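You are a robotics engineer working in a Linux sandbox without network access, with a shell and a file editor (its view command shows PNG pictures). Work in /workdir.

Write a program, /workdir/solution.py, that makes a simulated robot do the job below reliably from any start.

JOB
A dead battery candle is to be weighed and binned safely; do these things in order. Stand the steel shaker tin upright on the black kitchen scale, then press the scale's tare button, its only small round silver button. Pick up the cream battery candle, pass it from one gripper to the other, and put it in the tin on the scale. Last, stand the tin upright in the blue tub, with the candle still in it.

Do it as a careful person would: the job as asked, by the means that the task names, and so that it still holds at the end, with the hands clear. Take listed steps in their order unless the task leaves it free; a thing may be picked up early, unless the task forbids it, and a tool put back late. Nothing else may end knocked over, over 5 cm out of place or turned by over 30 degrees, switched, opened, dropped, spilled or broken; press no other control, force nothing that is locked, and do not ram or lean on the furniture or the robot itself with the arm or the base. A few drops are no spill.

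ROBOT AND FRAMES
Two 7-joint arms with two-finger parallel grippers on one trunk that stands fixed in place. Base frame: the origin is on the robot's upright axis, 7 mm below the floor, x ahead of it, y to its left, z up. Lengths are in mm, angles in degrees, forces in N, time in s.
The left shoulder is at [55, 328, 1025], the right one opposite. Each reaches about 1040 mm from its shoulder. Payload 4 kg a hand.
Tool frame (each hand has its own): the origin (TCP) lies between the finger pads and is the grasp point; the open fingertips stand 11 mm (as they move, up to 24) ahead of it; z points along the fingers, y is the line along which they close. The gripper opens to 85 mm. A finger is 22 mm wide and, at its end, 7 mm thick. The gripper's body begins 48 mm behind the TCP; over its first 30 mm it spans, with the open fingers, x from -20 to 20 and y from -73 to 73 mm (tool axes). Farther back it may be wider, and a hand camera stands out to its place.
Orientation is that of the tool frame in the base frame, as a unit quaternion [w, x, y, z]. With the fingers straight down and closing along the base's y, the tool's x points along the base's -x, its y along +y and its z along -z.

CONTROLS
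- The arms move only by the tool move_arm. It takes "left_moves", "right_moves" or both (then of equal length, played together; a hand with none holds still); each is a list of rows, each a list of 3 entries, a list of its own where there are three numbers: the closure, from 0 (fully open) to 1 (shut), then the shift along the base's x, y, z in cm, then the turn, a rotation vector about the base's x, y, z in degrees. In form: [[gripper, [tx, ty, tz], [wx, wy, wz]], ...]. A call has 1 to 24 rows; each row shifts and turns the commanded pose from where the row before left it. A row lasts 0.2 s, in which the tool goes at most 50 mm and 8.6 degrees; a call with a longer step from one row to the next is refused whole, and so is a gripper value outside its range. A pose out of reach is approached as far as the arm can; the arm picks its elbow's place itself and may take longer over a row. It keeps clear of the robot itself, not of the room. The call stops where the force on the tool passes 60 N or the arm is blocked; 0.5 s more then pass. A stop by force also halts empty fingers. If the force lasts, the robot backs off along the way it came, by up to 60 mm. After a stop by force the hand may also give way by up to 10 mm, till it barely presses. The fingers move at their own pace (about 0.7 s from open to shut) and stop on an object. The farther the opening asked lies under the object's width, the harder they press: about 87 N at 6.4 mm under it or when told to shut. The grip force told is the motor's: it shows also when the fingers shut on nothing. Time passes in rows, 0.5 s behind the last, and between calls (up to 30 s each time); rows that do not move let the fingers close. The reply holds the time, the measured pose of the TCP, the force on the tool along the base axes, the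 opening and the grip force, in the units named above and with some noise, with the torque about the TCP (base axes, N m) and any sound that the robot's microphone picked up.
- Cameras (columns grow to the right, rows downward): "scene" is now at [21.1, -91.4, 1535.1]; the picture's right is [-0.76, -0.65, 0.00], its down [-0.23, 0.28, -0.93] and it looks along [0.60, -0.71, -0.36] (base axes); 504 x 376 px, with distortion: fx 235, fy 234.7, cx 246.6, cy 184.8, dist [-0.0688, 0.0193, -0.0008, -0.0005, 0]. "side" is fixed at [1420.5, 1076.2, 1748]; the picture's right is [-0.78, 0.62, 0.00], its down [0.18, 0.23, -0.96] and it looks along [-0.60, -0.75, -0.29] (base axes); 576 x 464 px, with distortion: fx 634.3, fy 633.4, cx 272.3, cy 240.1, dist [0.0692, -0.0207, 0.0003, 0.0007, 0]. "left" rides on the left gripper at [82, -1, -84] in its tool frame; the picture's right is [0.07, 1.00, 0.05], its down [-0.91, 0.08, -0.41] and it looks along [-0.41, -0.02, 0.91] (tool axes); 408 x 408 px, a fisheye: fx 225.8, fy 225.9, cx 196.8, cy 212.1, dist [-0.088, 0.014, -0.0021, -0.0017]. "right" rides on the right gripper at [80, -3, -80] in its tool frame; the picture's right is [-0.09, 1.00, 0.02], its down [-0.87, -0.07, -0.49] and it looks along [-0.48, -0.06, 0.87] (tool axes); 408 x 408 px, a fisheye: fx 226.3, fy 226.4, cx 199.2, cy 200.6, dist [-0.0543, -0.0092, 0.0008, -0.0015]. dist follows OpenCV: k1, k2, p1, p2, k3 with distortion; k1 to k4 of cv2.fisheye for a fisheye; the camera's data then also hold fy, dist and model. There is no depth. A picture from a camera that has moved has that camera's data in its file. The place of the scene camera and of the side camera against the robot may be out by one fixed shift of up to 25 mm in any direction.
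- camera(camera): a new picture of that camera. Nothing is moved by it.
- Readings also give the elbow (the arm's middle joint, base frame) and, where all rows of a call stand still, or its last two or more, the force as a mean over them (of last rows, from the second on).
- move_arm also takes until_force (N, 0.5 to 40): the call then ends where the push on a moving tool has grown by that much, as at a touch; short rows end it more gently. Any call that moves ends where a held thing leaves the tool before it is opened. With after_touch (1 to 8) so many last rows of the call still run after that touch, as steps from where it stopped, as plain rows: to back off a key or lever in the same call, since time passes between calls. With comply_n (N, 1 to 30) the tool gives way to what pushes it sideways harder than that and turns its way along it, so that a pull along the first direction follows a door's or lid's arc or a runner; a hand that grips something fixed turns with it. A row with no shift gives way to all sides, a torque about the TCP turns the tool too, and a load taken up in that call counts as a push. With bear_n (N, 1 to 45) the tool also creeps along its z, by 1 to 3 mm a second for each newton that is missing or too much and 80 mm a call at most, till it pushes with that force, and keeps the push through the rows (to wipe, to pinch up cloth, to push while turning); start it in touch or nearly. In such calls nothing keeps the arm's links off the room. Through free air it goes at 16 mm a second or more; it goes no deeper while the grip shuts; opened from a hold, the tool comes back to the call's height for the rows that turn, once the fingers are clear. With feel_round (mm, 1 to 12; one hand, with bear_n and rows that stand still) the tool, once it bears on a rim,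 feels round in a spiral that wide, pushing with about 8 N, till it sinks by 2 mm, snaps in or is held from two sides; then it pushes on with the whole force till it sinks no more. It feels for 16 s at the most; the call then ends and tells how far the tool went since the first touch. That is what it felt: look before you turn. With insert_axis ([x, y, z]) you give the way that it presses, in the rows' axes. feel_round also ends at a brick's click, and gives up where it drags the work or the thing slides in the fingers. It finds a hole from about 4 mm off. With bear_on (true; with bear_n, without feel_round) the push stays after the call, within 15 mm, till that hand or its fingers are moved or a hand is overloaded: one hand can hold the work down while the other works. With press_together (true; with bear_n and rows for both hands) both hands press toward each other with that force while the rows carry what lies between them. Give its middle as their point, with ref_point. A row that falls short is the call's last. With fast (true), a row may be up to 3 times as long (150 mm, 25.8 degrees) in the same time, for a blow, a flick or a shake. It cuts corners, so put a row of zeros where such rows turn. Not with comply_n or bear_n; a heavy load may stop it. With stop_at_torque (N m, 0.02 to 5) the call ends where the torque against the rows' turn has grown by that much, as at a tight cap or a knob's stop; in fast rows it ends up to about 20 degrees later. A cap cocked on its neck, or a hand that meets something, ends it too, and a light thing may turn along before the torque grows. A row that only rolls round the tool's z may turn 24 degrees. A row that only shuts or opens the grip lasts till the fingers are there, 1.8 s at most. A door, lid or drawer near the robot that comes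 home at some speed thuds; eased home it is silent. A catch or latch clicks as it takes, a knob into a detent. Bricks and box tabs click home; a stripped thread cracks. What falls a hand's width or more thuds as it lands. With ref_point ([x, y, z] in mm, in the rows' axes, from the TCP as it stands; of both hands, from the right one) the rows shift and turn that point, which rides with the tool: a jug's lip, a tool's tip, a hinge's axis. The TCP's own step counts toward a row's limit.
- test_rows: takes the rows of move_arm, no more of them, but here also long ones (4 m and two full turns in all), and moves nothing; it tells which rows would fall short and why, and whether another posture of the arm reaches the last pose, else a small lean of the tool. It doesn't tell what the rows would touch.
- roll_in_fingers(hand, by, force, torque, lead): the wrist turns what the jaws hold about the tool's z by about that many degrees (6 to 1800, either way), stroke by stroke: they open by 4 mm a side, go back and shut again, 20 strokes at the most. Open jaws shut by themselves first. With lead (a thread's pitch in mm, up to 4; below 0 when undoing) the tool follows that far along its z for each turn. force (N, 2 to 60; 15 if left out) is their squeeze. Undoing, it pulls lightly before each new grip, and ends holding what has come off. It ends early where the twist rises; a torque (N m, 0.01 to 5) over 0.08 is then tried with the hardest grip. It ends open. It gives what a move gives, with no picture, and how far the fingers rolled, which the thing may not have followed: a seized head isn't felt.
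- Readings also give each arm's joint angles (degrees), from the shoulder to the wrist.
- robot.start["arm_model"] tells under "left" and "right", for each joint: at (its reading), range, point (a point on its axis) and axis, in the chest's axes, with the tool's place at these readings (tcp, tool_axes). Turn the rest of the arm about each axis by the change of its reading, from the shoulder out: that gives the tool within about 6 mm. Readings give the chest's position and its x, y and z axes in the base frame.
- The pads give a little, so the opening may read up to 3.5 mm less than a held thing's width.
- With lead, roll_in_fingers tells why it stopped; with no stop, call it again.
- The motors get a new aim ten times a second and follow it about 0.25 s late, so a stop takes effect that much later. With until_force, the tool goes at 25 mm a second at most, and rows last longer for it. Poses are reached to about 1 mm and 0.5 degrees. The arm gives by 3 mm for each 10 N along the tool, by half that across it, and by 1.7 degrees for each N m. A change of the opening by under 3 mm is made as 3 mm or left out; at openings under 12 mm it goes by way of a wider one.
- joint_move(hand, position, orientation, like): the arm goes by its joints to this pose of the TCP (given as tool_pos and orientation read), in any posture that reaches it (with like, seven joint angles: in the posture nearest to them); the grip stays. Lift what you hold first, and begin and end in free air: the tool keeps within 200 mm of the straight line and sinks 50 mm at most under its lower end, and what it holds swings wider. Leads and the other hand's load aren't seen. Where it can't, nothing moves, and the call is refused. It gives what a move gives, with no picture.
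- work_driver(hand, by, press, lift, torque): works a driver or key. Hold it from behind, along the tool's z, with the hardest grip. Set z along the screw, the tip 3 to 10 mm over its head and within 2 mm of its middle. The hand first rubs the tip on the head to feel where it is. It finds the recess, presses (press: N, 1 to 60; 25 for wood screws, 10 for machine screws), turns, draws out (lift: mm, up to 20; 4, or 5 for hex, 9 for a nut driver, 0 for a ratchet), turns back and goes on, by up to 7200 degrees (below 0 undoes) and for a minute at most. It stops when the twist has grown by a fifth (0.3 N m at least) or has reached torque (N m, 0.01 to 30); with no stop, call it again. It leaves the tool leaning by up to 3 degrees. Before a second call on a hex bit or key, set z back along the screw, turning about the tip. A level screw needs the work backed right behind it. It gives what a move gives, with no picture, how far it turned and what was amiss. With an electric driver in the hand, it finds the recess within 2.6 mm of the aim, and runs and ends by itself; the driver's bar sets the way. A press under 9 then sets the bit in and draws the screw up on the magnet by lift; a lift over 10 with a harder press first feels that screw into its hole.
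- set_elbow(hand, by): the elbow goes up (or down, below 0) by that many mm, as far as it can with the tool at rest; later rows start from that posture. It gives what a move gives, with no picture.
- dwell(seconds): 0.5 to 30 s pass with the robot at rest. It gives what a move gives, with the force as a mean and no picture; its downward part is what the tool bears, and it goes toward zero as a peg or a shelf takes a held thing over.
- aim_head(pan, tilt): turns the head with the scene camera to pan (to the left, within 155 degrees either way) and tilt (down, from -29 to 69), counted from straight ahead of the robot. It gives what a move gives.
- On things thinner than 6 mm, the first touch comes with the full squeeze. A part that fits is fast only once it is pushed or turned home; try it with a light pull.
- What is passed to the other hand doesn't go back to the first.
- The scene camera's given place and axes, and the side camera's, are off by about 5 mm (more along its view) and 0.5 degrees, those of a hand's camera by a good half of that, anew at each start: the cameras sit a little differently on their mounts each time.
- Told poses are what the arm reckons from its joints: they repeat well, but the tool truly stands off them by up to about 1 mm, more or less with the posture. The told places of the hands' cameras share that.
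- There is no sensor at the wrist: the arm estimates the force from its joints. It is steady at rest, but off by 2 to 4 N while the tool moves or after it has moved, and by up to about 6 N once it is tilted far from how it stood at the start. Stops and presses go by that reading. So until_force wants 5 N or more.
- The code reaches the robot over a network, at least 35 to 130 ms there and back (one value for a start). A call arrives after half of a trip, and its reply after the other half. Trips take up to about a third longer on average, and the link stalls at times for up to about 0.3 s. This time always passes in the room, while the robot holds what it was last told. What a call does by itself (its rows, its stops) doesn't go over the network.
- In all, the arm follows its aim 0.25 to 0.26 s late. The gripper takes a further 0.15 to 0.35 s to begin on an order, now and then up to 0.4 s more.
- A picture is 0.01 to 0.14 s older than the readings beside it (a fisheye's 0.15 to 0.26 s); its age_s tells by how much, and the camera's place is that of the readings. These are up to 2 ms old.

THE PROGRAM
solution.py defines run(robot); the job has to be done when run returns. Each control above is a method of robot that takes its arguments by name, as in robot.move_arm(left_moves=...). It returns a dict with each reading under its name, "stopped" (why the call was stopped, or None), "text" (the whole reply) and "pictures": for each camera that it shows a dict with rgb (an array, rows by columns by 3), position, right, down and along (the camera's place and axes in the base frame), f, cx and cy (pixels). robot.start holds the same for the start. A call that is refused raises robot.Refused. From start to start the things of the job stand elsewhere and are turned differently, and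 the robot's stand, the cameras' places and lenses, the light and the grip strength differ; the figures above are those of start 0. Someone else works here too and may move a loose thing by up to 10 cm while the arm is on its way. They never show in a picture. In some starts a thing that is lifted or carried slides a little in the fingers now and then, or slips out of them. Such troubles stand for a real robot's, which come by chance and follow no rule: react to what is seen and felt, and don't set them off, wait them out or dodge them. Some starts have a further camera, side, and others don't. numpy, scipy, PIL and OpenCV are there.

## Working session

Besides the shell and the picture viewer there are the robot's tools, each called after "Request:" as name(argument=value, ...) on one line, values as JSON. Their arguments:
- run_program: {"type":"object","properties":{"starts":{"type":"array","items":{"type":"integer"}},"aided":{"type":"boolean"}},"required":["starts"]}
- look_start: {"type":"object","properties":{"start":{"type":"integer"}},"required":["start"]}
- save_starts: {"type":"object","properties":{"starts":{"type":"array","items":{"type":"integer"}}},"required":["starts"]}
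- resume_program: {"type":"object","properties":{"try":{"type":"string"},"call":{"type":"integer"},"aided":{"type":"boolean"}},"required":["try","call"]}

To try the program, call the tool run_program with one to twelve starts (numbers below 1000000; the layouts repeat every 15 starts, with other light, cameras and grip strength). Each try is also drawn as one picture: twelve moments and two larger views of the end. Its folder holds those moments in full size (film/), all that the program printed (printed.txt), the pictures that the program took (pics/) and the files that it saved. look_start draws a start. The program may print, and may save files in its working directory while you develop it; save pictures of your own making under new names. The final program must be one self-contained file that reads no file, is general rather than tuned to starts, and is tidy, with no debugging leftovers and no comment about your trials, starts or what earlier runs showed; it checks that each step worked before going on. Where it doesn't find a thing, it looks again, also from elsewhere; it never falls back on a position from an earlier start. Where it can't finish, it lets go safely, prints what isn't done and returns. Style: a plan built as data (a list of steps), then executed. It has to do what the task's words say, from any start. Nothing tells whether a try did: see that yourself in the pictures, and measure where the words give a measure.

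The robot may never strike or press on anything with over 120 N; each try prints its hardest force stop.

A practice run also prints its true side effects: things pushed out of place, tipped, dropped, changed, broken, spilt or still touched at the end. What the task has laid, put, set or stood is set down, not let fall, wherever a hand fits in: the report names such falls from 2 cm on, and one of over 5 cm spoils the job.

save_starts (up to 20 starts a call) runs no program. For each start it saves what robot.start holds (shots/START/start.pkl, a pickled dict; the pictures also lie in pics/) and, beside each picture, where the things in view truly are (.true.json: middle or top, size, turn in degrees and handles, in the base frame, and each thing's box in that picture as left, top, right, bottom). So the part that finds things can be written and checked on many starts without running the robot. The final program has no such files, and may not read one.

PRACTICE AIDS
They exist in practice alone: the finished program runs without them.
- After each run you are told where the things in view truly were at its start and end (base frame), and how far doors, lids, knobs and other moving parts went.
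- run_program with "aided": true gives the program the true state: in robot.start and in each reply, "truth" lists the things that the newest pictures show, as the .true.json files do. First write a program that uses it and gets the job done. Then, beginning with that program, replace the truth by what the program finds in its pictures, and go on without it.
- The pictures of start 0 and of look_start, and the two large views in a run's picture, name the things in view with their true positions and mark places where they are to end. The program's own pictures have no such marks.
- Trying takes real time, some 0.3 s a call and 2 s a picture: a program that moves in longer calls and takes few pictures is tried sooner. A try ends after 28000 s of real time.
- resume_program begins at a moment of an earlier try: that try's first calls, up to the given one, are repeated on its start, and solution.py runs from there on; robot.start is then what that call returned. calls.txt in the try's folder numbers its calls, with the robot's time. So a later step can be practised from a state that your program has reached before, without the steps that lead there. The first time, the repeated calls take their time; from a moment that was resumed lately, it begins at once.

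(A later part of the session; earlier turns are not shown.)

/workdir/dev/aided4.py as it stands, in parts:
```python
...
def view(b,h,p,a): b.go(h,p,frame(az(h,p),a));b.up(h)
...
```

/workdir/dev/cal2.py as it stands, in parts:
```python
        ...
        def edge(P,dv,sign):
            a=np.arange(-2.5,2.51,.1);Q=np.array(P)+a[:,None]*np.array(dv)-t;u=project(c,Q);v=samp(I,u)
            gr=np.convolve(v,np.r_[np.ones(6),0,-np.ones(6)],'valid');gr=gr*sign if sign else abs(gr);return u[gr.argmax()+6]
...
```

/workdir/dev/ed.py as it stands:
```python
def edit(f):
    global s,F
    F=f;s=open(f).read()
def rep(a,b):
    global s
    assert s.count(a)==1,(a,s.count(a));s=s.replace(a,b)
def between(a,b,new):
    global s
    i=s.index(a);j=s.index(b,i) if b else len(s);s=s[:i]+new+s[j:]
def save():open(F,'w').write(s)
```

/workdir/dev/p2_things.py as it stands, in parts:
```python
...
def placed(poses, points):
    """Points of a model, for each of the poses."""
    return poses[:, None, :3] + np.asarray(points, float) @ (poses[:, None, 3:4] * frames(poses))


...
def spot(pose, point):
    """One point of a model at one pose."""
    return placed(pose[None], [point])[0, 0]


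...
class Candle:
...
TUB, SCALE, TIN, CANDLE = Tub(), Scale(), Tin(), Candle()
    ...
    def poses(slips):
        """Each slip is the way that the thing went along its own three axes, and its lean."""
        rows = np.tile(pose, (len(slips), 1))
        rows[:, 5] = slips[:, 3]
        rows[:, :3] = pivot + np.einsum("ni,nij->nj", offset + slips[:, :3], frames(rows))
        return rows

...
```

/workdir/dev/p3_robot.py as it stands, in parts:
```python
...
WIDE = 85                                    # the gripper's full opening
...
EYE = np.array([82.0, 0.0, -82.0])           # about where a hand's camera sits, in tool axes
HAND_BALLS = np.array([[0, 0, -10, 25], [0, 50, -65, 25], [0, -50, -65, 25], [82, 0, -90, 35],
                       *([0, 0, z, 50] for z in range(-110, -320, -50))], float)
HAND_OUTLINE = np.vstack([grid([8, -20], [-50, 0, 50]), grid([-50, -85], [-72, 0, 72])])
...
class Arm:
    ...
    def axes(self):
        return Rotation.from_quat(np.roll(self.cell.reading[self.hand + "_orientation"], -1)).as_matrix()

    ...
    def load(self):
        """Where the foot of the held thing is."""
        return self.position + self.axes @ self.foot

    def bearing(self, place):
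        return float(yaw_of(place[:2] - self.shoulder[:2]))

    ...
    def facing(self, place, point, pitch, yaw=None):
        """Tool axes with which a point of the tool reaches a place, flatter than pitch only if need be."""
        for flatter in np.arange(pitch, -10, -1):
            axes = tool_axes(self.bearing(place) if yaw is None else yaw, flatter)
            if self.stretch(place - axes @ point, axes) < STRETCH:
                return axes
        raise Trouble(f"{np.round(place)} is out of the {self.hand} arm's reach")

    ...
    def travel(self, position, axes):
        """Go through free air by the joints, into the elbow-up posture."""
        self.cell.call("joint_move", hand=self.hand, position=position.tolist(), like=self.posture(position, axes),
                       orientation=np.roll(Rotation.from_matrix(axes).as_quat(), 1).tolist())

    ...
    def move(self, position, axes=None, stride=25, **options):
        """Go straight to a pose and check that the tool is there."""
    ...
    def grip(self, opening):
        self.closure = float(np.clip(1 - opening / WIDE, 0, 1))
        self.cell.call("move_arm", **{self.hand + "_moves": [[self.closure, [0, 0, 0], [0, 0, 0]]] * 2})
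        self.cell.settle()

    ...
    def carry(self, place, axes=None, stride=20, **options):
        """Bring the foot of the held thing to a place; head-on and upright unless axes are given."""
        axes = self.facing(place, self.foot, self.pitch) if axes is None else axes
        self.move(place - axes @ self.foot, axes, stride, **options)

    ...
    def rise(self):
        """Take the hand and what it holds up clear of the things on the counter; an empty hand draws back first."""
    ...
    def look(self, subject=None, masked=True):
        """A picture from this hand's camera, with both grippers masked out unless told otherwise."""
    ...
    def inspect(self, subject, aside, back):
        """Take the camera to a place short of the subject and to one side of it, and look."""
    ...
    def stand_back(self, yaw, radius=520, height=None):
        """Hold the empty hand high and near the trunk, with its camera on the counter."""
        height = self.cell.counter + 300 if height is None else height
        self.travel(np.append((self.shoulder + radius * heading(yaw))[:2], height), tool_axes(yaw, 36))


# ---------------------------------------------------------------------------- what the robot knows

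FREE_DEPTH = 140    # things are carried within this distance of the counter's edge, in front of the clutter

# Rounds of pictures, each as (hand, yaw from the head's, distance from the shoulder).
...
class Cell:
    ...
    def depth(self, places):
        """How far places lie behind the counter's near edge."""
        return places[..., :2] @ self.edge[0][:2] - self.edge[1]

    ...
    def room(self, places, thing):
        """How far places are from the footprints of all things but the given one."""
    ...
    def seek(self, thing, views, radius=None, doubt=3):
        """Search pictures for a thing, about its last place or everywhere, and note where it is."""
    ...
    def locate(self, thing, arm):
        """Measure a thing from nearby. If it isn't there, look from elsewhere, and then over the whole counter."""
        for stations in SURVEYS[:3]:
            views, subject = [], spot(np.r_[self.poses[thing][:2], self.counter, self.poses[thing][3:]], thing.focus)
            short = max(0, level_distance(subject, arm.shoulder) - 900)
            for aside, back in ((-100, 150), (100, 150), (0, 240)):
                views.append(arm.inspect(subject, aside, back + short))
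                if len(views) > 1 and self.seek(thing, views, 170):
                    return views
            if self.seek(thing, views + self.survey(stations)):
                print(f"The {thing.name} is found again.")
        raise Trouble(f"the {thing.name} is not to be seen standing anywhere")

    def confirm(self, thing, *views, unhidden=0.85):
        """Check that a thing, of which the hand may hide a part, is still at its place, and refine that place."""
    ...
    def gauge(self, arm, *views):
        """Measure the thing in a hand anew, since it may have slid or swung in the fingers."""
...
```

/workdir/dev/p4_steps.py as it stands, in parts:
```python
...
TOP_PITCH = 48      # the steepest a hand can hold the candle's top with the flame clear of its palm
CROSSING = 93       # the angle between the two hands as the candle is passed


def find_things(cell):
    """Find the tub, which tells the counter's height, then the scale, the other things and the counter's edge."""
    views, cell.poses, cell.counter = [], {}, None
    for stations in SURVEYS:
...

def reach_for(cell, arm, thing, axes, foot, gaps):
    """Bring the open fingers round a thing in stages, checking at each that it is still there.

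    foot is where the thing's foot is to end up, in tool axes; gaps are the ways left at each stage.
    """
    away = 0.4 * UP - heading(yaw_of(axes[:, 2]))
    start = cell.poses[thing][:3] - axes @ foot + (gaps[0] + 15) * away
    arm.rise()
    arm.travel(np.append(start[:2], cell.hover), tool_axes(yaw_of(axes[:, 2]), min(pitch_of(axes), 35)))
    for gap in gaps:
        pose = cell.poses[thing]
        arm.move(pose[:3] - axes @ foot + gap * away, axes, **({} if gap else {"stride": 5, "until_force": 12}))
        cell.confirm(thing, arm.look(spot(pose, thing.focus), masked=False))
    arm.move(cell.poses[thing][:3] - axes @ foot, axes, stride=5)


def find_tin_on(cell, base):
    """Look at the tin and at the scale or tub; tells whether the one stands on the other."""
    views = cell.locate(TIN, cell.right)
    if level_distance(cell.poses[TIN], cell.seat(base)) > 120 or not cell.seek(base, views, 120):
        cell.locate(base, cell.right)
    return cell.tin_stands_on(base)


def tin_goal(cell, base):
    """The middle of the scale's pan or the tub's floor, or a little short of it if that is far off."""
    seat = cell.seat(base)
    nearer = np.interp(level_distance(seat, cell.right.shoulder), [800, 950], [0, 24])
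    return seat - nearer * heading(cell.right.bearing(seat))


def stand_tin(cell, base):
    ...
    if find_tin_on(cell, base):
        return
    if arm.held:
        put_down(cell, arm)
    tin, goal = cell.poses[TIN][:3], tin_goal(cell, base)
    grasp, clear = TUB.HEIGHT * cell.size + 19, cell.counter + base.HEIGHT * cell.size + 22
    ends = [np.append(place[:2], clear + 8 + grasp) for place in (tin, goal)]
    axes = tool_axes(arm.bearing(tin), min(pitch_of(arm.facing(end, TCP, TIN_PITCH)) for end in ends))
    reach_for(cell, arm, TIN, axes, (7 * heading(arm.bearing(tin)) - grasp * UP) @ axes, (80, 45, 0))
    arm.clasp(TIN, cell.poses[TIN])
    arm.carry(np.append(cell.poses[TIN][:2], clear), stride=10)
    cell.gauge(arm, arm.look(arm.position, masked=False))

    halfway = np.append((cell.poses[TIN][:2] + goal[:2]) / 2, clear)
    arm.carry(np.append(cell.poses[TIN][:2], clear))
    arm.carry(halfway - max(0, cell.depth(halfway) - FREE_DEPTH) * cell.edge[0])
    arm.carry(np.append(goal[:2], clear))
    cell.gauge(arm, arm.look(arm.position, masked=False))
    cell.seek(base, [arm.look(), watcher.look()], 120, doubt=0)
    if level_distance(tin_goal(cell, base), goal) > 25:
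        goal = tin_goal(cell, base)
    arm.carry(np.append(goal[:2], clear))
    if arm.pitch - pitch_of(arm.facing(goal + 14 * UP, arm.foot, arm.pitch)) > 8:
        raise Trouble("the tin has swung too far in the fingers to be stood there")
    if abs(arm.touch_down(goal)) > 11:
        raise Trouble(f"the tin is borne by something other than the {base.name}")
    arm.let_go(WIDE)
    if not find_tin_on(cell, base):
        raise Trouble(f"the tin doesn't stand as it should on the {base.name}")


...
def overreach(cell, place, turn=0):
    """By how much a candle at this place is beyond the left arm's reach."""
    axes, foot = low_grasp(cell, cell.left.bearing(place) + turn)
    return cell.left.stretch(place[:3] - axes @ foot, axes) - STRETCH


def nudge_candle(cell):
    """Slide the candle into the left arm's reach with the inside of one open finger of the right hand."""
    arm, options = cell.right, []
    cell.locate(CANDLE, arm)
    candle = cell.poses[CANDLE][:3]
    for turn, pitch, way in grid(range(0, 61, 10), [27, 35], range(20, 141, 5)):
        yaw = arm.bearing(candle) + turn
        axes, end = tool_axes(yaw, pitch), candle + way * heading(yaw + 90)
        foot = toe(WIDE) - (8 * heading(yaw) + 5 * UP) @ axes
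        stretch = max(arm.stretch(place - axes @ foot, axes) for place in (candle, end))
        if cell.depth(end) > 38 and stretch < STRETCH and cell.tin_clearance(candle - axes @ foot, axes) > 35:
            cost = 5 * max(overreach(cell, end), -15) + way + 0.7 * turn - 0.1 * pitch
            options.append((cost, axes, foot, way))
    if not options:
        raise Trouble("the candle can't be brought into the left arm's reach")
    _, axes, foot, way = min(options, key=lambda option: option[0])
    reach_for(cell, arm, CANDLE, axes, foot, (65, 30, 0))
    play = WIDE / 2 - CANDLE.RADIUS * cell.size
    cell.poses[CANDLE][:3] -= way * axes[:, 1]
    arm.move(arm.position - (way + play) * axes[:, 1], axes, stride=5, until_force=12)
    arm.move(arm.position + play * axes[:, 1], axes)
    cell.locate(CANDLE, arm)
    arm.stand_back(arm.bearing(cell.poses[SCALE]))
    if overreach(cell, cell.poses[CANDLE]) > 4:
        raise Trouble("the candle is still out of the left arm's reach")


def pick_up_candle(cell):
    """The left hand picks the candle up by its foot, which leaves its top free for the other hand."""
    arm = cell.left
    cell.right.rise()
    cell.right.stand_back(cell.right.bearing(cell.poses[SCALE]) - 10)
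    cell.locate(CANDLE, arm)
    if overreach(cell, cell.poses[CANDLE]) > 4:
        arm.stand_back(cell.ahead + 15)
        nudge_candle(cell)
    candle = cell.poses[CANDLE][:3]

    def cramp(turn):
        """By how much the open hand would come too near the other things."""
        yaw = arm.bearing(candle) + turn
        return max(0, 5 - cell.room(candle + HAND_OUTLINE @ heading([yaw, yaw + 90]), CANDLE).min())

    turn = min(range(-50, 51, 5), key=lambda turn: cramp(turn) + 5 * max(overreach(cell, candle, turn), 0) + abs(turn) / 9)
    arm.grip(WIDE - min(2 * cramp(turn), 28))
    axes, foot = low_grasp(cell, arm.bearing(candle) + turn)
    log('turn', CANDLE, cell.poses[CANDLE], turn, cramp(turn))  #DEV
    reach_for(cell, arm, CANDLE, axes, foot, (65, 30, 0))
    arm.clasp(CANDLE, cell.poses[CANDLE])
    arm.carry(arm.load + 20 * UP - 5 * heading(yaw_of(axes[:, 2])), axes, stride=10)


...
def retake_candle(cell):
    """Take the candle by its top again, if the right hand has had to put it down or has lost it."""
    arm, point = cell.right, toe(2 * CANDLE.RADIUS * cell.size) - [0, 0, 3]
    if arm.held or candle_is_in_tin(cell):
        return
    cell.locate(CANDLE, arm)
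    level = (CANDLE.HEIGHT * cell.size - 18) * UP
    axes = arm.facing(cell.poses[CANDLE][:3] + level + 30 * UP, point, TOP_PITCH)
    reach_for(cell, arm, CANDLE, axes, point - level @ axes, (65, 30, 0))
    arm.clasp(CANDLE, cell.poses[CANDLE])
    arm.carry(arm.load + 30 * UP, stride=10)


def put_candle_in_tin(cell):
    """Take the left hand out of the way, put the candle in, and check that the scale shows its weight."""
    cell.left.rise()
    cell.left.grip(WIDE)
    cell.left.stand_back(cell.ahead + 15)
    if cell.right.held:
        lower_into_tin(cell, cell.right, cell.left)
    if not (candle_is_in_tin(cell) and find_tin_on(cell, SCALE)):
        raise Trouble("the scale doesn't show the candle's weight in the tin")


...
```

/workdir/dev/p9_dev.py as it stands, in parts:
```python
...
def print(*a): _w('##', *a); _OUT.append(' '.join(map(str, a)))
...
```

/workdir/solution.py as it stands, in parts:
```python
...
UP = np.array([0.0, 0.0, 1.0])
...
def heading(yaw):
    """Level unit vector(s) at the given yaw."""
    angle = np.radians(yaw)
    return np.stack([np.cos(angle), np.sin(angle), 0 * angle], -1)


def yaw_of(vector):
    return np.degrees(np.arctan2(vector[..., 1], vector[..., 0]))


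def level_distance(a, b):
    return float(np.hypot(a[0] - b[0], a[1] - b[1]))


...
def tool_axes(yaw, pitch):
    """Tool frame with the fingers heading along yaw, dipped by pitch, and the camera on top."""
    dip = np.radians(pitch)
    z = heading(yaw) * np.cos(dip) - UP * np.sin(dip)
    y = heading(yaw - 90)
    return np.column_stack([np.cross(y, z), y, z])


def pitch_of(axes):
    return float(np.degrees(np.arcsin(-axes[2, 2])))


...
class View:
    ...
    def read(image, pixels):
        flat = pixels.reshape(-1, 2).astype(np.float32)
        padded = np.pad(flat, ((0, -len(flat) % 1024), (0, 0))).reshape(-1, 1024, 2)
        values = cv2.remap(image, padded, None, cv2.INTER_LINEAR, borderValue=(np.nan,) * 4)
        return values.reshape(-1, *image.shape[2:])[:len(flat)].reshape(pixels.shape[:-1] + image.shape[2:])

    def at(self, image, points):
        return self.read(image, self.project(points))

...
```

View /workdir/v/s.png

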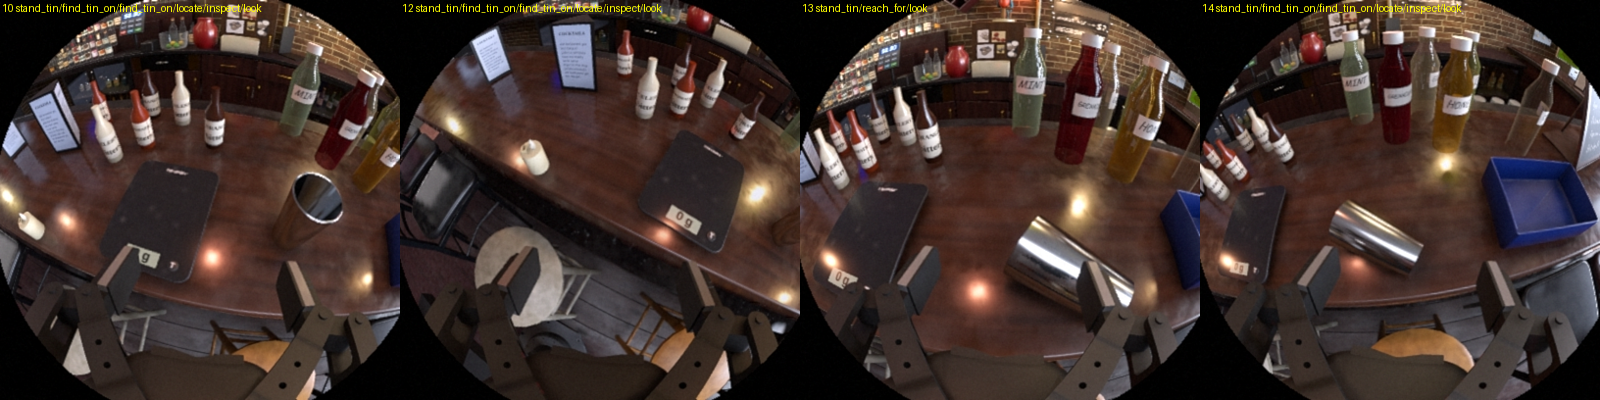

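```bash
cd /workdir && grep -n "Done: pass" -A16 runs/017_start47/log.txt | cut -c1-250; echo; grep -n "REFUSED" -B6 runs/017_start56/log.txt | cut -c1-250 | head -24
```

```text
131:## Done: pass the candle to the other hand
132-152 <lambda>/blink/grip r 206.8 [780.1, -3.9, 1123.9] q [15, 45, -1, 38, -25, 62, 40] F [-0.1, 0.5, -1.5] op 85.1 0.0  
133-## Done: FAULT
134-154 put_candle_in_tin/rise/move/glide l 209.6 [687.4, 85.6, 1132.0] q [-34, 36, -64, 101, 39, -4, -2] F [1.7, -1.3, -0.8] op 56.3 0.2  
135-156 put_candle_in_tin/rise/move/glide l 212.7 [687.3, 86.0, 1238.6] q [-39, 36, -80, 88, 37, 15, 0] F [-2.3, 0.2, -0.6] op 56.3 0.1  
136-158 put_candle_in_tin/grip l 216.1 [687.4, 85.9, 1239.8] q [-39, 36, -80, 88, 37, 15, 0] F [-1.7, -0.2, -1.3] op 85.1 0.1  
137-160 put_candle_in_tin/stand_back/travel l 221.6 [578.2, 288.8, 1338.9] q [3, -4, 0, 80, 0, 50, 0] F [-1.4, -1.1, -1.9] op 85.1 0.1  
138-161 put_candle_in_tin/lower_into_tin/carry/move/glide r 224.4 [730.2, -149.6, 1265.1] q [28, 22, 20, 58, -6, 53, -1] F [0.1, 0.2, -1.5] op 37.6 0.0  
139-## Trying to put the candle in the tin: the candle has left the right hand
140-162 let_go_safely/grip r 225.8 [730.6, -150.4, 1265.2] q [28, 22, 20, 58, -6, 53, -1] F [-0.6, 0.2, -1.0] op 51.7 0.1  
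141-164 let_go_safely/grip r 228.4 [730.6, -150.4, 1265.2] q [28, 22, 20, 58, -6, 53, -1] F [-0.6, -0.1, -1.2] op 85.1 0.1  
142-166 let_go_safely/grip l 230.5 [578.3, 288.5, 1338.6] q [3, -4, 0, 80, 0, 50, 0] F [-1.1, -0.7, -1.7] op 85.1 0.1  
143-168 let_go_safely/grip l 232.6 [578.3, 288.4, 1338.6] q [3, -4, 0, 80, 0, 50, 0] F [-1.1, -0.8, -1.8] op 85.1 0.1  
144-170 <genexpr>/stand_tin/stand_back/travel l 236.0 [464.3, 3.4, 1338.3] q [37, -4, -1, 80, 0, 50, 0] F [0.5, 0.3, -0.1] op 85.1 0.0  
145-171 <genexpr>/stand_tin/find_tin_on/locate/inspect/travel r 238.1 [737.3, -313.6, 1240.2] q [1, 16, 0, 73, 0, 38, 0] F [-0.8, -1.0, -1.4] op 85.1 0.1  
146-173 PIC 33 right <genexpr>/stand_tin/find_tin_on/locate/inspect/look tin[852, -192, 1123]/0 dle[826, 68, 1059]/90 ale[838, -201, 1047]/0
147-174 <genexpr>/stand_tin/find_tin_on/locate/inspect/travel r 241.0 [702.4, -112.2, 1239.6] q [18, 16, 0, 73, 0, 37, 0] F [-0.6, -0.1, -0.6] op 85.1 0.1  

233-283 <genexpr>/stand_tin/find_tin_on/locate/inspect/travel r 364.8 [711.2, -135.2, 1143.6] q [16, 18, 0, 88, 0, 20, 0] F [-2.3, -0.4, 0.7] op 85.0 0.1  
234-285 PIC 52 right <genexpr>/stand_tin/find_tin_on/locate/inspect/look tin[858, -220, 1031]/0 dle[777, 46, 991]/0 ale[843, -221, 962]/0
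235-SEE seek tin pic 52 [ 858.  -219.1  970. ] err [0.  0.9 0.  0. ] q 0.59 True
236-SEE seek scale pic 52 [ 762.1 -229.7  951.8] err [-0.9  0.2 -2.2  1.4] q 0.38 True
237-286 <genexpr>/retake_candle/locate/inspect/travel r 368.8 [690.2, -112.5, 1142.2] q [18, 19, 0, 81, 0, 34, 0] F [-1.7, 0.1, 1.9] op 85.0 0.1  
238-288 PIC 53 right <genexpr>/retake_candle/locate/inspect/look tin[858, -220, 1031]/0 dle[777, 46, 991]/0 ale[843, -221, 962]/0
239:REFUSED <genexpr>/retake_candle/locate/inspect/travel it found no way there; nothing moved
--
241-289 <genexpr>/let_go_safely/grip r 370.9 [690.2, -112.5, 1142.4] q [18, 19, 0, 81, 0, 34, 0] F [-1.7, 0.2, 1.8] op 85.0 0.1  
242-291 <genexpr>/let_go_safely/grip r 372.9 [690.2, -112.5, 1142.4] q [18, 19, 0, 81, 0, 34, 0] F [-1.8, 0.2, 1.9] op 85.0 0.0  
243-293 <genexpr>/let_go_safely/grip l 374.9 [466.6, 5.9, 1252.8] q [32, -5, -5, 97, -1, 34, 1] F [-0.9, 1.6, 1.5] op 85.0 0.2  
244-295 <genexpr>/let_go_safely/grip l 376.9 [466.6, 5.9, 1252.8] q [32, -5, -5, 97, -1, 34, 1] F [-0.8, 1.5, 1.6] op 85.0 0.0  
245-297 <genexpr>/retake_candle/locate/inspect/travel r 378.7 [690.2, -112.5, 1142.4] q [18, 19, 0, 81, 0, 34, 0] F [-1.6, 0.2, 1.9] op 85.0 0.1  
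246-299 PIC 54 right <genexpr>/retake_candle/locate/inspect/look tin[858, -220, 1031]/0 dle[777, 46, 991]/0 ale[843, -221, 962]/0
247:REFUSED <genexpr>/retake_candle/locate/inspect/travel it found no way there; nothing moved
--
249-300 <genexpr>/let_go_safely/grip r 380.9 [690.2, -112.5, 1142.4] q [18, 19, 0, 81, 0, 34, 0] F [-1.5, 0.3, 1.9] op 85.0 0.0  
250-302 <genexpr>/let_go_safely/grip r 382.9 [690.2, -112.5, 1142.4] q [18, 19, 0, 81, 0, 34, 0] F [-1.6, 0.3, 1.9] op 85.0 0.1  
251-304 <genexpr>/let_go_safely/grip l 384.9 [466.6, 5.9, 1252.8] q [32, -5, -5, 97, -1, 34, 1] F [-0.9, 1.6, 1.6] op 85.0 0.1  
252-306 <genexpr>/let_go_safely/grip l 386.9 [466.6, 5.9, 1252.8] q [32, -5, -5, 97, -1, 34, 1] F [-0.9, 1.6, 1.6] op 85.0 0.1  
253-308 <genexpr>/retake_candle/locate/inspect/travel r 388.7 [690.2, -112.5, 1142.4] q [18, 19, 0, 81, 0, 34, 0] F [-1.7, 0.2, 1.7] op 85.0 0.1  
254-310 PIC 55 right <genexpr>/retake_candle/locate/inspect/look tin[858, -220, 1031]/0 dle[777, 46, 991]/0 ale[843, -221, 962]/0
255:REFUSED <genexpr>/retake_candle/locate/inspect/travel it found no way there; nothing moved
--
```

```bash
cd /workdir && cat dev/p1_view.py dev/p2_things.py; cat dev/ed.py dev/build.sh
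```

```text
"""Weigh a dead battery candle in a shaker tin and stand the tin in the blue tub.

Things are found by fitting simple shape models to several pictures at once. The job itself is the
list PLAN at the end of this file; every step looks before it acts and checks its own result.
Lengths are in mm, angles in degrees and forces in N, all in the base frame unless said otherwise.
"""
from collections import namedtuple
from functools import cached_property

import cv2
import numpy as np
from scipy.spatial.transform import Rotation

UP = np.array([0.0, 0.0, 1.0])


# ------------------------------------------------------------------------------------- geometry

def heading(yaw):
    """Level unit vector(s) at the given yaw."""
    angle = np.radians(yaw)
    return np.stack([np.cos(angle), np.sin(angle), 0 * angle], -1)


def yaw_of(vector):
    return np.degrees(np.arctan2(vector[..., 1], vector[..., 0]))


def level_distance(a, b):
    return float(np.hypot(a[0] - b[0], a[1] - b[1]))


def grid(*axes):
    """Every combination of the given values, one to a row."""
    return np.stack(np.meshgrid(*axes, indexing="ij"), -1).reshape(-1, len(axes)).astype(float)


def tool_axes(yaw, pitch):
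    """Tool frame with the fingers heading along yaw, dipped by pitch, and the camera on top."""
    dip = np.radians(pitch)
    z = heading(yaw) * np.cos(dip) - UP * np.sin(dip)
    y = heading(yaw - 90)
    return np.column_stack([np.cross(y, z), y, z])


def pitch_of(axes):
    return float(np.degrees(np.arcsin(-axes[2, 2])))


def climb(score, start, spread, rounds, samples=64):
    """Maximise a batched score with a cloud of samples that follows the ridge; gives the best row and its score."""
    random = np.random.default_rng(0)
    weights = np.log(samples / 4 + 0.5) - np.log(np.arange(samples // 4) + 1)
    weights /= weights.sum()
    best = middle = np.array(start, float)
    drift, covariance = 0 * best, np.diag(np.square(spread, dtype=float))
    for _ in range(rounds):
        trials = random.multivariate_normal(middle, covariance, samples)
        trials[::3] += 2 * drift
        trials[0], trials[1] = best, middle
        scores = score(trials)
        elite = trials[np.argsort(-scores)[:len(weights)]]
        steps = elite - middle
        drift = 0.6 * drift + weights @ steps
        covariance = 0.4 * covariance + 0.7 * (weights * steps.T) @ steps + 0.1 * np.outer(drift, drift)
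        best, middle = elite[0], weights @ elite
    return best, float(scores.max())


def ranked(score, trials):
    """The rows of trials, best first."""
    scores = np.concatenate([score(part) for part in np.array_split(trials, len(trials) // 2000 + 1)])
    return trials[np.argsort(-scores)]


def evidence(values, unit):
    """Mean vote of probes, each between -1 and 1; hidden probes (NaN) don't vote."""
    return np.nan_to_num(values / (np.abs(values) + unit)).mean(-1)


# ------------------------------------------------------------------------------------- pictures

class View:
    """A picture with its camera. Its maps can be probed at points in space; hidden parts give NaN."""

    def __init__(self, picture, shift=0.0, blockers=(), subject=None):
        self.picture = picture
        self.eye = np.array(picture["position"], float) + shift
        self.axes = np.array([picture[name] for name in ("right", "down", "along")], float)
        # A near subject is judged more coarsely, so that the tolerance stays about a millimetre.
        self.coarse = 1.0 if subject is None else float(np.clip(250 / np.linalg.norm(subject - self.eye), 1, 2.2))
        rgb = cv2.GaussianBlur(np.asarray(picture["rgb"], np.float32), (0, 0), 0.7 * self.coarse)
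        self.log = np.log(rgb + 12)
        hidden = np.zeros(rgb.shape[:2], np.uint8)
        if picture["model"] == "fisheye":
            rows, columns = np.indices(hidden.shape)
            radius = np.hypot(columns - picture["cx"], rows - picture["cy"])
            hidden[radius > np.percentile(radius[rgb.mean(2) > 25], 99.9) - 5] = 1
        for points in blockers:
            ahead = points[(points - self.eye) @ self.axes[2] > 0.2 * np.linalg.norm(points - self.eye, axis=1)]
            if len(ahead) > 2:
                outline = np.clip(self.project(ahead), -2000, 2000).round().astype(np.int32)
                cv2.fillConvexPoly(hidden, cv2.convexHull(outline), 1)
        self.veil = np.where(hidden, np.nan, 0).astype(np.float32)

    def project(self, points):
        picture, k = self.picture, [float(value) for value in self.picture["dist"]]
        local = ((points - self.eye).reshape(-1, 3) @ self.axes.T).astype(np.float32)
        x, y, z = local.T.reshape(3, *points.shape[:-1])
        if picture["model"] == "fisheye":
            radius = np.sqrt(x * x + y * y) + 1e-6
            angle = np.arctan2(radius, z)
            square = angle * angle
            gain = angle * (1 + square * (k[0] + square * (k[1] + square * (k[2] + square * k[3])))) / radius
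            u, v = x * gain, y * gain
        else:
            z = np.maximum(z, 0.4 * np.sqrt(x * x + y * y) + 1e-6)
            x, y = x / z, y / z
            square = x * x + y * y
            gain = 1 + square * (k[0] + square * (k[1] + square * k[4]))
            u = x * gain + 2 * k[2] * x * y + k[3] * (square + 2 * x * x)
            v = y * gain + 2 * k[3] * x * y + k[2] * (square + 2 * y * y)
        return np.stack([u * picture["f"] + picture["cx"], v * picture["fy"] + picture["cy"]], -1)

    @cached_property
    def light(self):
        return self.log.mean(2) + self.veil

    @cached_property
    def warmth(self):
        return cv2.GaussianBlur(self.log[..., 0] - self.log[..., 2], (0, 0), 1.0) + self.veil

    @cached_property
    def blue(self):
        excess = self.log[..., 2] - self.log[..., :2].max(2)
        return np.clip((excess - 0.2) / 0.15, -1, 1) + self.veil

    @cached_property
    def grain(self):
        """Direction (as a doubled angle) and clearness of the edges and lines at each pixel."""
        du = cv2.Sobel(self.log, cv2.CV_32F, 1, 0, scale=self.coarse / 8)
        dv = cv2.Sobel(self.log, cv2.CV_32F, 0, 1, scale=self.coarse / 8)
        uu, vv, uv = (cv2.GaussianBlur(p.mean(2), (0, 0), 1.2 * self.coarse) for p in (du * du, dv * dv, du * dv))
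        strength = np.sqrt(uu + vv) + 1e-6
        return np.dstack([uu - vv, 2 * uv]) / (strength * (strength + 0.05) + self.veil)[..., None]

    @staticmethod
    def read(image, pixels):
        flat = pixels.reshape(-1, 2).astype(np.float32)
        padded = np.pad(flat, ((0, -len(flat) % 1024), (0, 0))).reshape(-1, 1024, 2)
        values = cv2.remap(image, padded, None, cv2.INTER_LINEAR, borderValue=(np.nan,) * 4)
        return values.reshape(-1, *image.shape[2:])[:len(flat)].reshape(pixels.shape[:-1] + image.shape[2:])

    def at(self, image, points):
        return self.read(image, self.project(points))

    def shows(self, points):
        """The share of the points that is in plain view."""
        return np.isfinite(self.at(self.veil, points)).mean(-1)

    def trace(self, points, tangents):
        """Pixels of an outline, and unit normals toward the left of its direction of travel."""
        pixels = self.project(points)
        along = self.project(points + tangents) - pixels
        along /= np.hypot(along[..., :1], along[..., 1:]) + 1e-6
        return pixels, np.stack([along[..., 1], -along[..., 0]], -1)

    def contrast(self, image, points, tangents, gap):
        """Inside minus outside across an outline that runs anticlockwise as the camera sees it."""
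        pixels, inward = self.trace(points, tangents)
        step = gap * self.coarse * inward
        return self.read(image, pixels + step) - self.read(image, pixels - step)

    def follows(self, points, tangents):
        """How well edges or lines of any colour follow an outline, from -1 to 1."""
        pixels, normal = self.trace(points, tangents)
        grain, u, v = self.read(self.grain, pixels), normal[..., 0], normal[..., 1]
        return np.nan_to_num(grain[..., 0] * (u * u - v * v) + grain[..., 1] * 2 * u * v).mean(-1)


LINK_HOLES = np.array([[17.7, side * y, z] for side in (-1, 1) for y, z in ((30.25, -56.6), (24.5, -63.35))])


def mount_error(picture, position, axes):
    """How far a hand's camera sits off its told place (tool axes), from the holes in the open fingers."""
    view = View(picture)
    light = cv2.GaussianBlur(view.log.mean(2), (0, 0), 1.0)
    ring = cv2.circle(np.zeros((13, 13), np.uint8), (6, 6), 6, 1)
    pits = cv2.erode(light, ring) - light

    def score(shifts):
        return evidence(view.at(pits, position + (LINK_HOLES - shifts[:, None]) @ axes.T), 0.3)

    span = np.arange(-7, 7.1, 0.5)
    shift, quality = climb(score, ranked(score, grid(span, span, 1.5 * span))[0], [0.3] * 3, rounds=5)
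    return shift if quality > 0.3 else None


def fingertip(opening):
    """How far the fingertips stand ahead of the TCP; they swing forward as they close."""
    return np.sqrt(57.5 ** 2 - (opening / 2 - 5.5) ** 2) - 33


def gripper_parts(opening):
    """Convex clouds of points (tool axes) that together cover the gripper."""
    tip, half, steps = fingertip(opening), opening / 2, np.linspace(0, 1, 5)
    parts = [np.vstack([grid([-15, 30], -32 + 64 * steps, [-63]), grid([-38, 38], [-38, 38], [-100])])]
    for side in (-1, 1):
        pad = grid([-12, 12], [half - 1.5, half + 12], tip - 42 * steps)
        links = np.vstack([grid([-8, 20], half + 1 + 31 * steps, [tip - 40]),
                           grid([-15, 20], 5 + 65 * steps, [-85, -100])])
        parts += [pad * [1, side, 1], links * [1, side, 1]]
    return parts


# --------------------------------------------------------------------------------------- things
# The pose of a thing is a row: x, y and z of its foot, its size factor, its yaw, and its lean toward that yaw.

def frames(poses):
    """The model's own axes, as rows, for each of the poses."""
    ahead, lean = heading(poses[:, 4]), np.radians(poses[:, 5:])
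    cos, sin = np.cos(lean), np.sin(lean)
    return np.stack([ahead * cos - UP * sin, heading(poses[:, 4] + 90), UP * cos + ahead * sin], 1)


def placed(poses, points):
    """Points of a model, for each of the poses."""
    return poses[:, None, :3] + np.asarray(points, float) @ (poses[:, None, 3:4] * frames(poses))


def eye_in_model(view, poses):
    return np.einsum("nij,nj->ni", frames(poses), view.eye - poses[:, :3]) / poses[:, 3:4]


def spot(pose, point):
    """One point of a model at one pose."""
    return placed(pose[None], [point])[0, 0]


def circle(radius, height, count):
    """Points and tangents of a level circle."""
    angles = np.arange(count) * 360 / count
    return radius * heading(angles) + height * UP, heading(angles + 90)


def rectangle(middle, half_x, half_y, spacing, margin):
    """Points and tangents along the sides of a level rectangle, short of its corners by margin."""
    points, tangents = [], []
    for yaw, out, half in ((0, half_x, half_y), (90, half_y, half_x), (180, half_x, half_y), (270, half_y, half_x)):
        for along in np.linspace(margin - half, half - margin, int(2 * (half - margin) / spacing) + 1):
            points.append(middle + out * heading(yaw) + along * heading(yaw + 90))
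            tangents.append(heading(yaw + 90))
    return np.array(points), np.array(tangents)


def outline_of(poses, outline):
    return placed(poses, outline[0]), outline[1] @ frames(poses)


def round_silhouette(thing, view, poses):
    """Outlines of a round body seen from above: its two sides, the near foot and the far top."""
    eye, foot_radius, height = eye_in_model(view, poses), thing.FOOT_RADIUS, thing.HEIGHT
    slope = (thing.RADIUS - foot_radius) / height
    facing = yaw_of(eye)[:, None]
    ratio = (foot_radius + slope * eye[:, 2:]) / (np.hypot(eye[:, :1], eye[:, 1:2]) + 1e-6)
    limb = np.degrees(np.arccos(np.clip(ratio, -1, 1)))

    def outline(angles, heights, tangents):
        return outline_of(poses, (heading(angles) * (foot_radius + slope * heights) + heights * UP, tangents))

    sign, arc = np.repeat([1, -1], 6), np.linspace(-0.9, 0.9, 10)
    side, near, far = facing + sign * limb, facing + arc * limb, facing + 180 + arc * (180 - limb)
    heights = np.tile(np.linspace(0.1, 0.9, 6), 2)[:, None] * height
    return (outline(side, heights, sign[:, None] * (UP + slope * heading(side))),
            outline(near, 0, heading(near + 90)), outline(far, height, heading(far + 90)))


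def from_side(view, poses):
    """How much of a round body's wall shows: 0 from straight above it, 1 from well to one side."""
    eye = eye_in_model(view, poses)
    return np.clip(4 * np.hypot(eye[:, 0], eye[:, 1]) / np.abs(eye[:, 2]) - 1.2, 0, 1)


class Tub:
    """An open box, known by its blue silhouette."""
    name, spacing, yaws, shortlist, least = "blue tub", 20, range(0, 180, 15), 150, 0.4
    MIDDLE, HALF, HEIGHT = (0, 0), (76, 116), 70
    RIM = rectangle(HEIGHT * UP, *HALF, 24, 4)
    SEAT, SEAT_HALF = 4.5 * UP, (44, 84)
    marks, focus = RIM[0], 40 * UP

    def hint(self, view, poses):
        inside = evidence(view.at(view.blue, placed(poses, circle(55, 45, 8)[0])), 0.1)
        return inside - evidence(view.at(view.blue, placed(poses, circle(190, 45, 6)[0])), 0.1)

    def match(self, view, poses, slack):
        rim, tangents = outline_of(poses, self.RIM)
        faces_eye = ((view.eye - rim) * np.cross(tangents, UP)).sum(-1, keepdims=True) > 0
        edge = rim - faces_eye * poses[:, None, 3:4] * self.HEIGHT * UP
        steps = sum(view.contrast(view.blue, edge, tangents, gap * slack) for gap in (1, 3))
        return np.nan_to_num(steps).mean(-1) / 4


class Scale:
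    """A black slab with a pale display, a logo and the tare button. Its origin is under the display."""
    name, spacing, yaws, shortlist, least = "scale", 8, range(0, 360, 10), 150, 0.33
    MIDDLE, HALF, HEIGHT = (1, 86), (84, 109), 18
    BUTTON = np.array([55.5, 0, HEIGHT + 2])
    SEAT, SEAT_HALF = np.array([1, 104, HEIGHT]), (44, 41)
    BODY = rectangle(np.array([*MIDDLE, HEIGHT]), *HALF, 20, 18)
    DISPLAY = rectangle(HEIGHT * UP, 31.2, 13.2, 6, 3)
    LOGO = grid(np.arange(-17, 14, 6), [176], [HEIGHT])
    marks, focus = np.vstack([BODY[0], DISPLAY[0]]), np.array([0, 40, HEIGHT])

    def hint(self, view, poses):
        middle = view.at(view.light, placed(poses, circle(7, self.HEIGHT, 3)[0])).min(-1, keepdims=True)
        around = view.at(view.light, placed(poses, circle(42, self.HEIGHT, 10)[0]))
        brightest = -np.sort(-around, -1)[:, :3]
        return np.maximum(evidence(middle - brightest, 0.3), -0.1)

    def match(self, view, poses, slack):
        body, display = outline_of(poses, self.BODY), outline_of(poses, self.DISPLAY)
        logo, before, behind = (view.at(view.light, placed(poses, self.LOGO + [0, y, 0])) for y in (0, -11, 11))
        slab = 0.55 * evidence(-view.contrast(view.warmth, *body, 2.5 * slack), 0.15) + 0.45 * view.follows(*body)
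        pane = 0.75 * evidence(view.contrast(view.light, *display, 1.2 * slack), 0.5) + 0.25 * view.follows(*display)
        return 0.3 * (slab + pane + np.minimum(slab, pane)) + 0.1 * evidence(logo - np.maximum(before, behind), 0.3)

    def digits(self, view, pose):
        """How many digits the weight has, from the width of the centred text; None if it can't be read."""
        across = np.arange(-42, 42.1, 0.5)
        inside = np.abs(across) < 28
        points = placed(pose[None], grid(across, np.arange(-5, 5.1, 0.5), [self.HEIGHT]))
        light = view.at(view.light, points.reshape(len(across), -1, 3))
        ink = cv2.morphologyEx(np.nan_to_num(light), cv2.MORPH_BLACKHAT, np.ones((17, 1))).mean(1) * inside
        if np.isnan(light[inside]).any() or ink.max() < 0.08:
            return None
        return round((np.abs(across[ink > 0.25 * ink.max()]).max() - 10.5) / 4.7)


class Tin:
    """A tapered cup that mirrors its surroundings, known by the thin ring of its rim and by its sides."""
    name, spacing, yaws, shortlist, least = "tin", 3, [0], 1500, 0.35
    FOOT_RADIUS, RADIUS, HEIGHT = 27.5, 38, 130
    MIDDLE, HALF = (0, 0), (RADIUS, RADIUS)
    RIM, FLOOR = circle(RADIUS, HEIGHT - 1, 48), circle(FOOT_RADIUS - 1.5, 3, 16)
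    marks, focus, swings = RIM[0], 110 * UP, range(-50, 26, 5)

    def hint(self, view, poses):
        return view.follows(*outline_of(poses, circle(self.RADIUS, self.HEIGHT - 1, 12)))

    def match(self, view, poses, slack):
        rim = outline_of(poses, self.RIM)
        pixels, inward = view.trace(*rim)
        step = 2.5 * slack * view.coarse * inward
        on, inner, outer = (view.read(view.light, pixels + side * step) for side in (0, 1, -1))
        sides = round_silhouette(self, view, poses)[0]
        share = 0.2 * from_side(view, poses)
        floor = outline_of(poses, self.FLOOR)
        return (0.4 * view.follows(*rim) + share * view.follows(*sides) + (0.2 - share) * view.follows(*floor)
                + 0.25 * evidence(on - inner, 0.3) + 0.15 * evidence(on - outer, 0.3))


class Candle:
    """A short cream cylinder, with its flame and its switch on top."""
    name, spacing, yaws, shortlist, least = "candle", 5, [0], 1500, 0.42
    FOOT_RADIUS, RADIUS, HEIGHT = 21, 21, 55
    MIDDLE, HALF = (0, 0), (RADIUS, RADIUS)
    WALL = grid([-25, 0, 25], np.arange(10, 47, 4))
    marks, focus, swings = np.vstack([circle(RADIUS, 0, 6)[0], circle(RADIUS, HEIGHT, 6)[0]]), 35 * UP, [0]

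    def hint(self, view, poses):
        middle = view.at(view.light, placed(poses, grid([0], [0], [10, 30, 50]))).min(-1, keepdims=True)
        around = np.vstack([circle(65, 30, 6)[0], grid([0], [0], [105, 125])])
        brightest = -np.sort(-view.at(view.light, placed(poses, around)), -1)[:, :4]
        return np.maximum(evidence(middle - brightest, 0.3), -0.1)

    def match(self, view, poses, slack):
        parts = [0.6 * evidence(view.contrast(view.light, *part, 1.5 * slack), 0.3) + 0.4 * view.follows(*part)
                 for part in round_silhouette(self, view, poses)]
        facing = yaw_of(eye_in_model(view, poses))[:, None]
        wall = view.at(view.light, placed(poses, self.RADIUS * heading(facing + self.WALL[:, 0]) + self.WALL[:, 1:] * UP))
        wall = np.nan_to_num(wall).reshape(len(poses), 3, -1)
        bright = np.minimum(np.maximum.accumulate(wall, 2), np.maximum.accumulate(wall[..., ::-1], 2)[..., ::-1])
        lettering = (bright - wall).mean((1, 2))
        body = 0.6 * np.mean(parts, 0) + 0.4 * np.min(parts, 0) - np.minimum(3 * lettering, 0.3)
        share = from_side(view, poses)
        return share * body + (1 - share) * parts[2]


TUB, SCALE, TIN, CANDLE = Tub(), Scale(), Tin(), Candle()


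def fit(thing, views, pose, spread, slack=1.0, rounds=22):
    """The best pose near the given one, and how well it matches the views that show it."""
    spread = np.append(spread, 0) * [1, 1, 1, 1, len(thing.yaws) > 1, 0]
    pose, total = climb(lambda poses: sum(thing.match(view, poses, slack) for view in views), pose, spread, rounds)
    shown = sum(view.shows(placed(pose[None], thing.marks))[0] for view in views)
    return pose, total / max(shown, 0.5 + 0.2 * len(views))


def search(thing, views, places, heights, size, doubt=0.0, guesses=()):
    """The best pose over the given places and heights, and its quality; doubt is how unsure the heights are."""
    trials = np.vstack([np.column_stack([places, np.tile([z, size, 0, 0], (len(places), 1))]) for z in heights])
    trials = ranked(lambda poses: sum(thing.hint(view, poses) for view in views), trials)
    trials = (trials[:thing.shortlist, None] + grid([0], [0], [0], [0], thing.yaws, [0])).reshape(-1, 6)
    trials = ranked(lambda poses: sum(thing.match(view, poses, 2.0) for view in views), trials)
    starts = list(guesses)
    while len(trials) and len(starts) < 5:
        starts.append(trials[0])
        trials = trials[np.linalg.norm(trials[:, :3] - trials[0, :3], axis=1) > 15]
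    spread = np.array([thing.spacing / 2 + doubt, thing.spacing / 2 + doubt, doubt, 0, 5])
    starts = [fit(thing, views, start, spread, slack=2.0, rounds=5)[0] for start in starts]
    found = [fit(thing, views, start, spread / 2, rounds=5) for start in starts]
    search.all = sorted(found, key=lambda item: -item[1])  #DEV
    return fit(thing, views, max(found, key=lambda item: item[1])[0], spread / 3, rounds=10)


def fit_held(thing, views, pose, pivot):
    """The pose of a thing that may have slid in the fingers, or swung about the line through pivot between them."""
    offset = frames(pose[None])[0] @ (pose[:3] - pivot)

    def poses(slips):
        """Each slip is the way that the thing went along its own three axes, and its lean."""
        rows = np.tile(pose, (len(slips), 1))
        rows[:, 5] = slips[:, 3]
        rows[:, :3] = pivot + np.einsum("ni,nij->nj", offset + slips[:, :3], frames(rows))
        return rows

    def score(slips, slack=1.0):
        unlikely = 0.004 * np.abs(slips[:, 0]) + 0.002 * np.minimum(np.abs(slips[:, 3] - pose[5]), 10)
        return np.mean([thing.match(view, poses(slips), slack) for view in views], 0) - unlikely

    trials = grid(range(-6, 13, 3), [0], range(-27, 7, 3), pose[5] + np.array(thing.swings))
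    starts = [[0, 0, 0, pose[5]], *ranked(lambda slips: score(slips, 2.0), trials)[:6]]
    found = [climb(score, start, [1.5, 1.5, 1.5, 2 * (len(thing.swings) > 1)], 16) for start in starts]
    slip, quality = max(found, key=lambda item: item[1])
    return poses(slip[None])[0], quality


def places_about(middle, radius, spacing):
    span = np.arange(-radius, radius + 1, spacing)
    offsets = grid(span, span)
    return middle[:2] + offsets[np.hypot(*offsets.T) <= radius]


def front_edge(views, places, height):
    """The counter's near edge, as the inward unit vector and how far along it the edge lies."""
    middle = np.append(np.mean(places, 0), height)

    def score(lines):
        inward, along = heading(lines[:, None, 0]), heading(lines[:, None, 0] - 90)
        points = middle - lines[:, None, 1:] * inward + np.linspace(-500, 500, 40)[:, None] * along
        total = sum(view.follows(points, along) + evidence(view.contrast(view.light, points, along, 4), 0.3)
                    for view in views)
        return total * (((places - middle[:2]) @ inward[:, 0, :2].T + lines[:, 1]).min(0) > 15)

    lines = grid(yaw_of(middle) + np.arange(-45, 45, 0.5), np.arange(20, 350, 4))
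    (yaw, depth), _ = climb(score, ranked(score, lines)[0], [0.3, 2], 8)
    return heading(yaw), middle @ heading(yaw) - depth
def edit(f):
    global s,F
    F=f;s=open(f).read()
def rep(a,b):
    global s
    assert s.count(a)==1,(a,s.count(a));s=s.replace(a,b)
def between(a,b,new):
    global s
    i=s.index(a);j=s.index(b,i) if b else len(s);s=s[:i]+new+s[j:]
def save():open(F,'w').write(s)
cd /workdir
if [ "$1" = final ]; then cat dev/p[1-4]_*.py | grep -v '#DEV' > solution.py; else cat dev/p[1-4]_*.py dev/p9_dev.py > solution.py; fi
python -c "import solution" && wc -l solution.py; rm -rf __pycache__
```

```bash
cd /workdir && export OMP_NUM_THREADS=1 && python - <<'E'
exec(open('dev/ed.py').read())
edit('dev/p4_steps.py')
between('def reach_for(','def find_tin_on(','''def reach_for(cell, arm, thing, axes, foot):
    """Bring the open fingers round a thing, so that its foot ends at the given point in tool axes.

    From just above the thing's top the hand goes in short stages, and looks after each whether it is still there.
    """
    yaw, grasp = yaw_of(axes[:, 2]), -axes @ foot
    above = thing.TOP * cell.size + 24 - grasp[2]
    start = cell.poses[thing][:3] + grasp - 95 * heading(yaw)
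    arm.rise()
    arm.travel(np.append(start[:2], cell.hover), tool_axes(yaw, min(pitch_of(axes), 35)))
    for gap, share in APPROACH:
        pose = cell.poses[thing]
        arm.move(pose[:3] + grasp - gap * heading(yaw) + share * above * UP, axes, **({} if share == 1 else GENTLY))
        cell.confirm(thing, arm.look(spot(pose, thing.focus), masked=False))
    arm.move(cell.poses[thing][:3] + grasp, axes, stride=5)


def haul(cell, arm, place):
    """See how the held thing sits, raise it to the height of a place, and then carry it there."""
    cell.gauge(arm, arm.look(arm.position, masked=False))
    arm.carry(np.append(arm.load[:2], place[2]), stride=10)
    arm.carry(place)


''')
rep('''CROSSING = 93       # the angle between the two hands as the candle is passed
''','''CROSSING = 93       # the angle between the two hands as the candle is passed
GENTLY = {"stride": 5, "until_force": 12}

# The stages of reaching for a thing, each as (way still to go, share of the height still to sink).
APPROACH = ((80, 1), (70, 0.65), (56, 0.33), (30, 0.12), (0, 0))
''')
rep("(7 * heading(arm.bearing(tin)) - grasp * UP) @ axes, (80, 45, 0))","(7 * heading(arm.bearing(tin)) - grasp * UP) @ axes)")
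between('''    cell.gauge(arm, arm.look(arm.position, masked=False))

    halfway''','''    if arm.pitch - pitch_of(arm.facing(goal''','''
    halfway = np.append((cell.poses[TIN][:2] + goal[:2]) / 2, clear)
    haul(cell, arm, halfway - max(0, cell.depth(halfway) - FREE_DEPTH) * cell.edge[0])
    haul(cell, arm, np.append(goal[:2], clear))
    cell.seek(base, [arm.look(), watcher.look()], 120, doubt=0)
    if level_distance(tin_goal(cell, base), goal) > 25:
        goal = tin_goal(cell, base)
    haul(cell, arm, np.append(goal[:2], clear))
''')
s=s.replace("axes, foot, (65, 30, 0))","axes, foot)").replace("point - level @ axes, (65, 30, 0))","point - level @ axes)")
s=s.replace("axes, stride=5, until_force=12)","axes, **GENTLY)")
rep('''        return
    cell.locate(CANDLE, arm)
    level''','''        return
    cell.left.make_way()
    cell.locate(CANDLE, arm)
    level''')
rep('''    cell.left.rise()
    cell.left.grip(WIDE)
    cell.left.stand_back(cell.ahead + 15)
''','''    cell.left.make_way()
    cell.left.grip(WIDE)
''')
rep("        arm.stand_back(cell.ahead + 15)\n","        arm.make_way()\n")
rep('''        arm.rise()
        arm.stand_back(cell.ahead + 10 * arm.side)
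''','''        arm.make_way()
''')
between('''    def cramp(turn):''','''    arm.grip(WIDE - min(2''','''    def cramp(turn):
        """By how much the open hand would come too near the other things."""
        yaw = arm.bearing(candle) + turn
        return max(0, 5 - cell.room(candle + HAND_OUTLINE @ heading([yaw, yaw + 90]), CANDLE).min())

    def cost(turn):
        return cramp(turn) + 5 * max(overreach(cell, candle, turn), 0) + abs(turn) / 9

    turn = min(range(-50, 51, 5), key=cost)
''')
save()
edit('dev/p3_robot.py')
rep('''tool_axes(yaw, 36))

''','''tool_axes(yaw, 36))

    def make_way(self):
        self.rise()
        self.stand_back(self.cell.ahead + 15 * self.side)

''')
rep('''HAND_BALLS = np.array(''','''
# The room that a hand takes: as balls (x, y, z and radius in tool axes), and as seen from above (ahead, aside).
HAND_BALLS = np.array(''')
rep('''                views.append(arm.inspect(subject, aside, back + short))
                if len''','''                try:
                    views.append(arm.inspect(subject, aside, back + short))
                except self.robot.Refused:
                    continue
                if len''')
save()
edit('dev/p2_things.py')
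rep('''    FOOT_RADIUS, RADIUS, HEIGHT = 27.5, 38, 130
''','''    FOOT_RADIUS, RADIUS, HEIGHT, TOP = 27.5, 38, 130, 130
''')
rep('''    FOOT_RADIUS, RADIUS, HEIGHT = 21, 21, 55
''','''    FOOT_RADIUS, RADIUS, HEIGHT, TOP = 21, 21, 55, 81
''')
rep('''        wall = view.at(view.light, placed(poses, self.RADIUS * heading(facing + self.WALL[:, 0]) + self.WALL[:, 1:] * UP))
        wall = np.nan_to_num(wall).reshape(len(poses), 3, -1)
''','''        points = placed(poses, self.RADIUS * heading(facing + self.WALL[:, 0]) + self.WALL[:, 1:] * UP)
        wall = np.nan_to_num(view.at(view.light, points)).reshape(len(poses), 3, -1)
''')
save()
edit('dev/p8_faults.py')
rep(", (80, 45, 0))",")")
save()
E
cat shots/0/pics/000_scene.true.json 2>/dev/null | python -c "
import json,sys
for t in json.load(sys.stdin): print({k:v for k,v in t.items() if k!='box'})" | cut -c1-250
cat dev/p[1-4]_*.py dev/p8_faults.py dev/p9_dev.py > solution.py; python -c "import solution"; rm -rf __pycache__
```

```text
Traceback (most recent call last):
  File "<string>", line 3, in <module>
    for t in json.load(sys.stdin): print({k:v for k,v in t.items() if k!='box'})
                                                         ^^^^^^^
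AttributeError: 'str' object has no attribute 'items'
```

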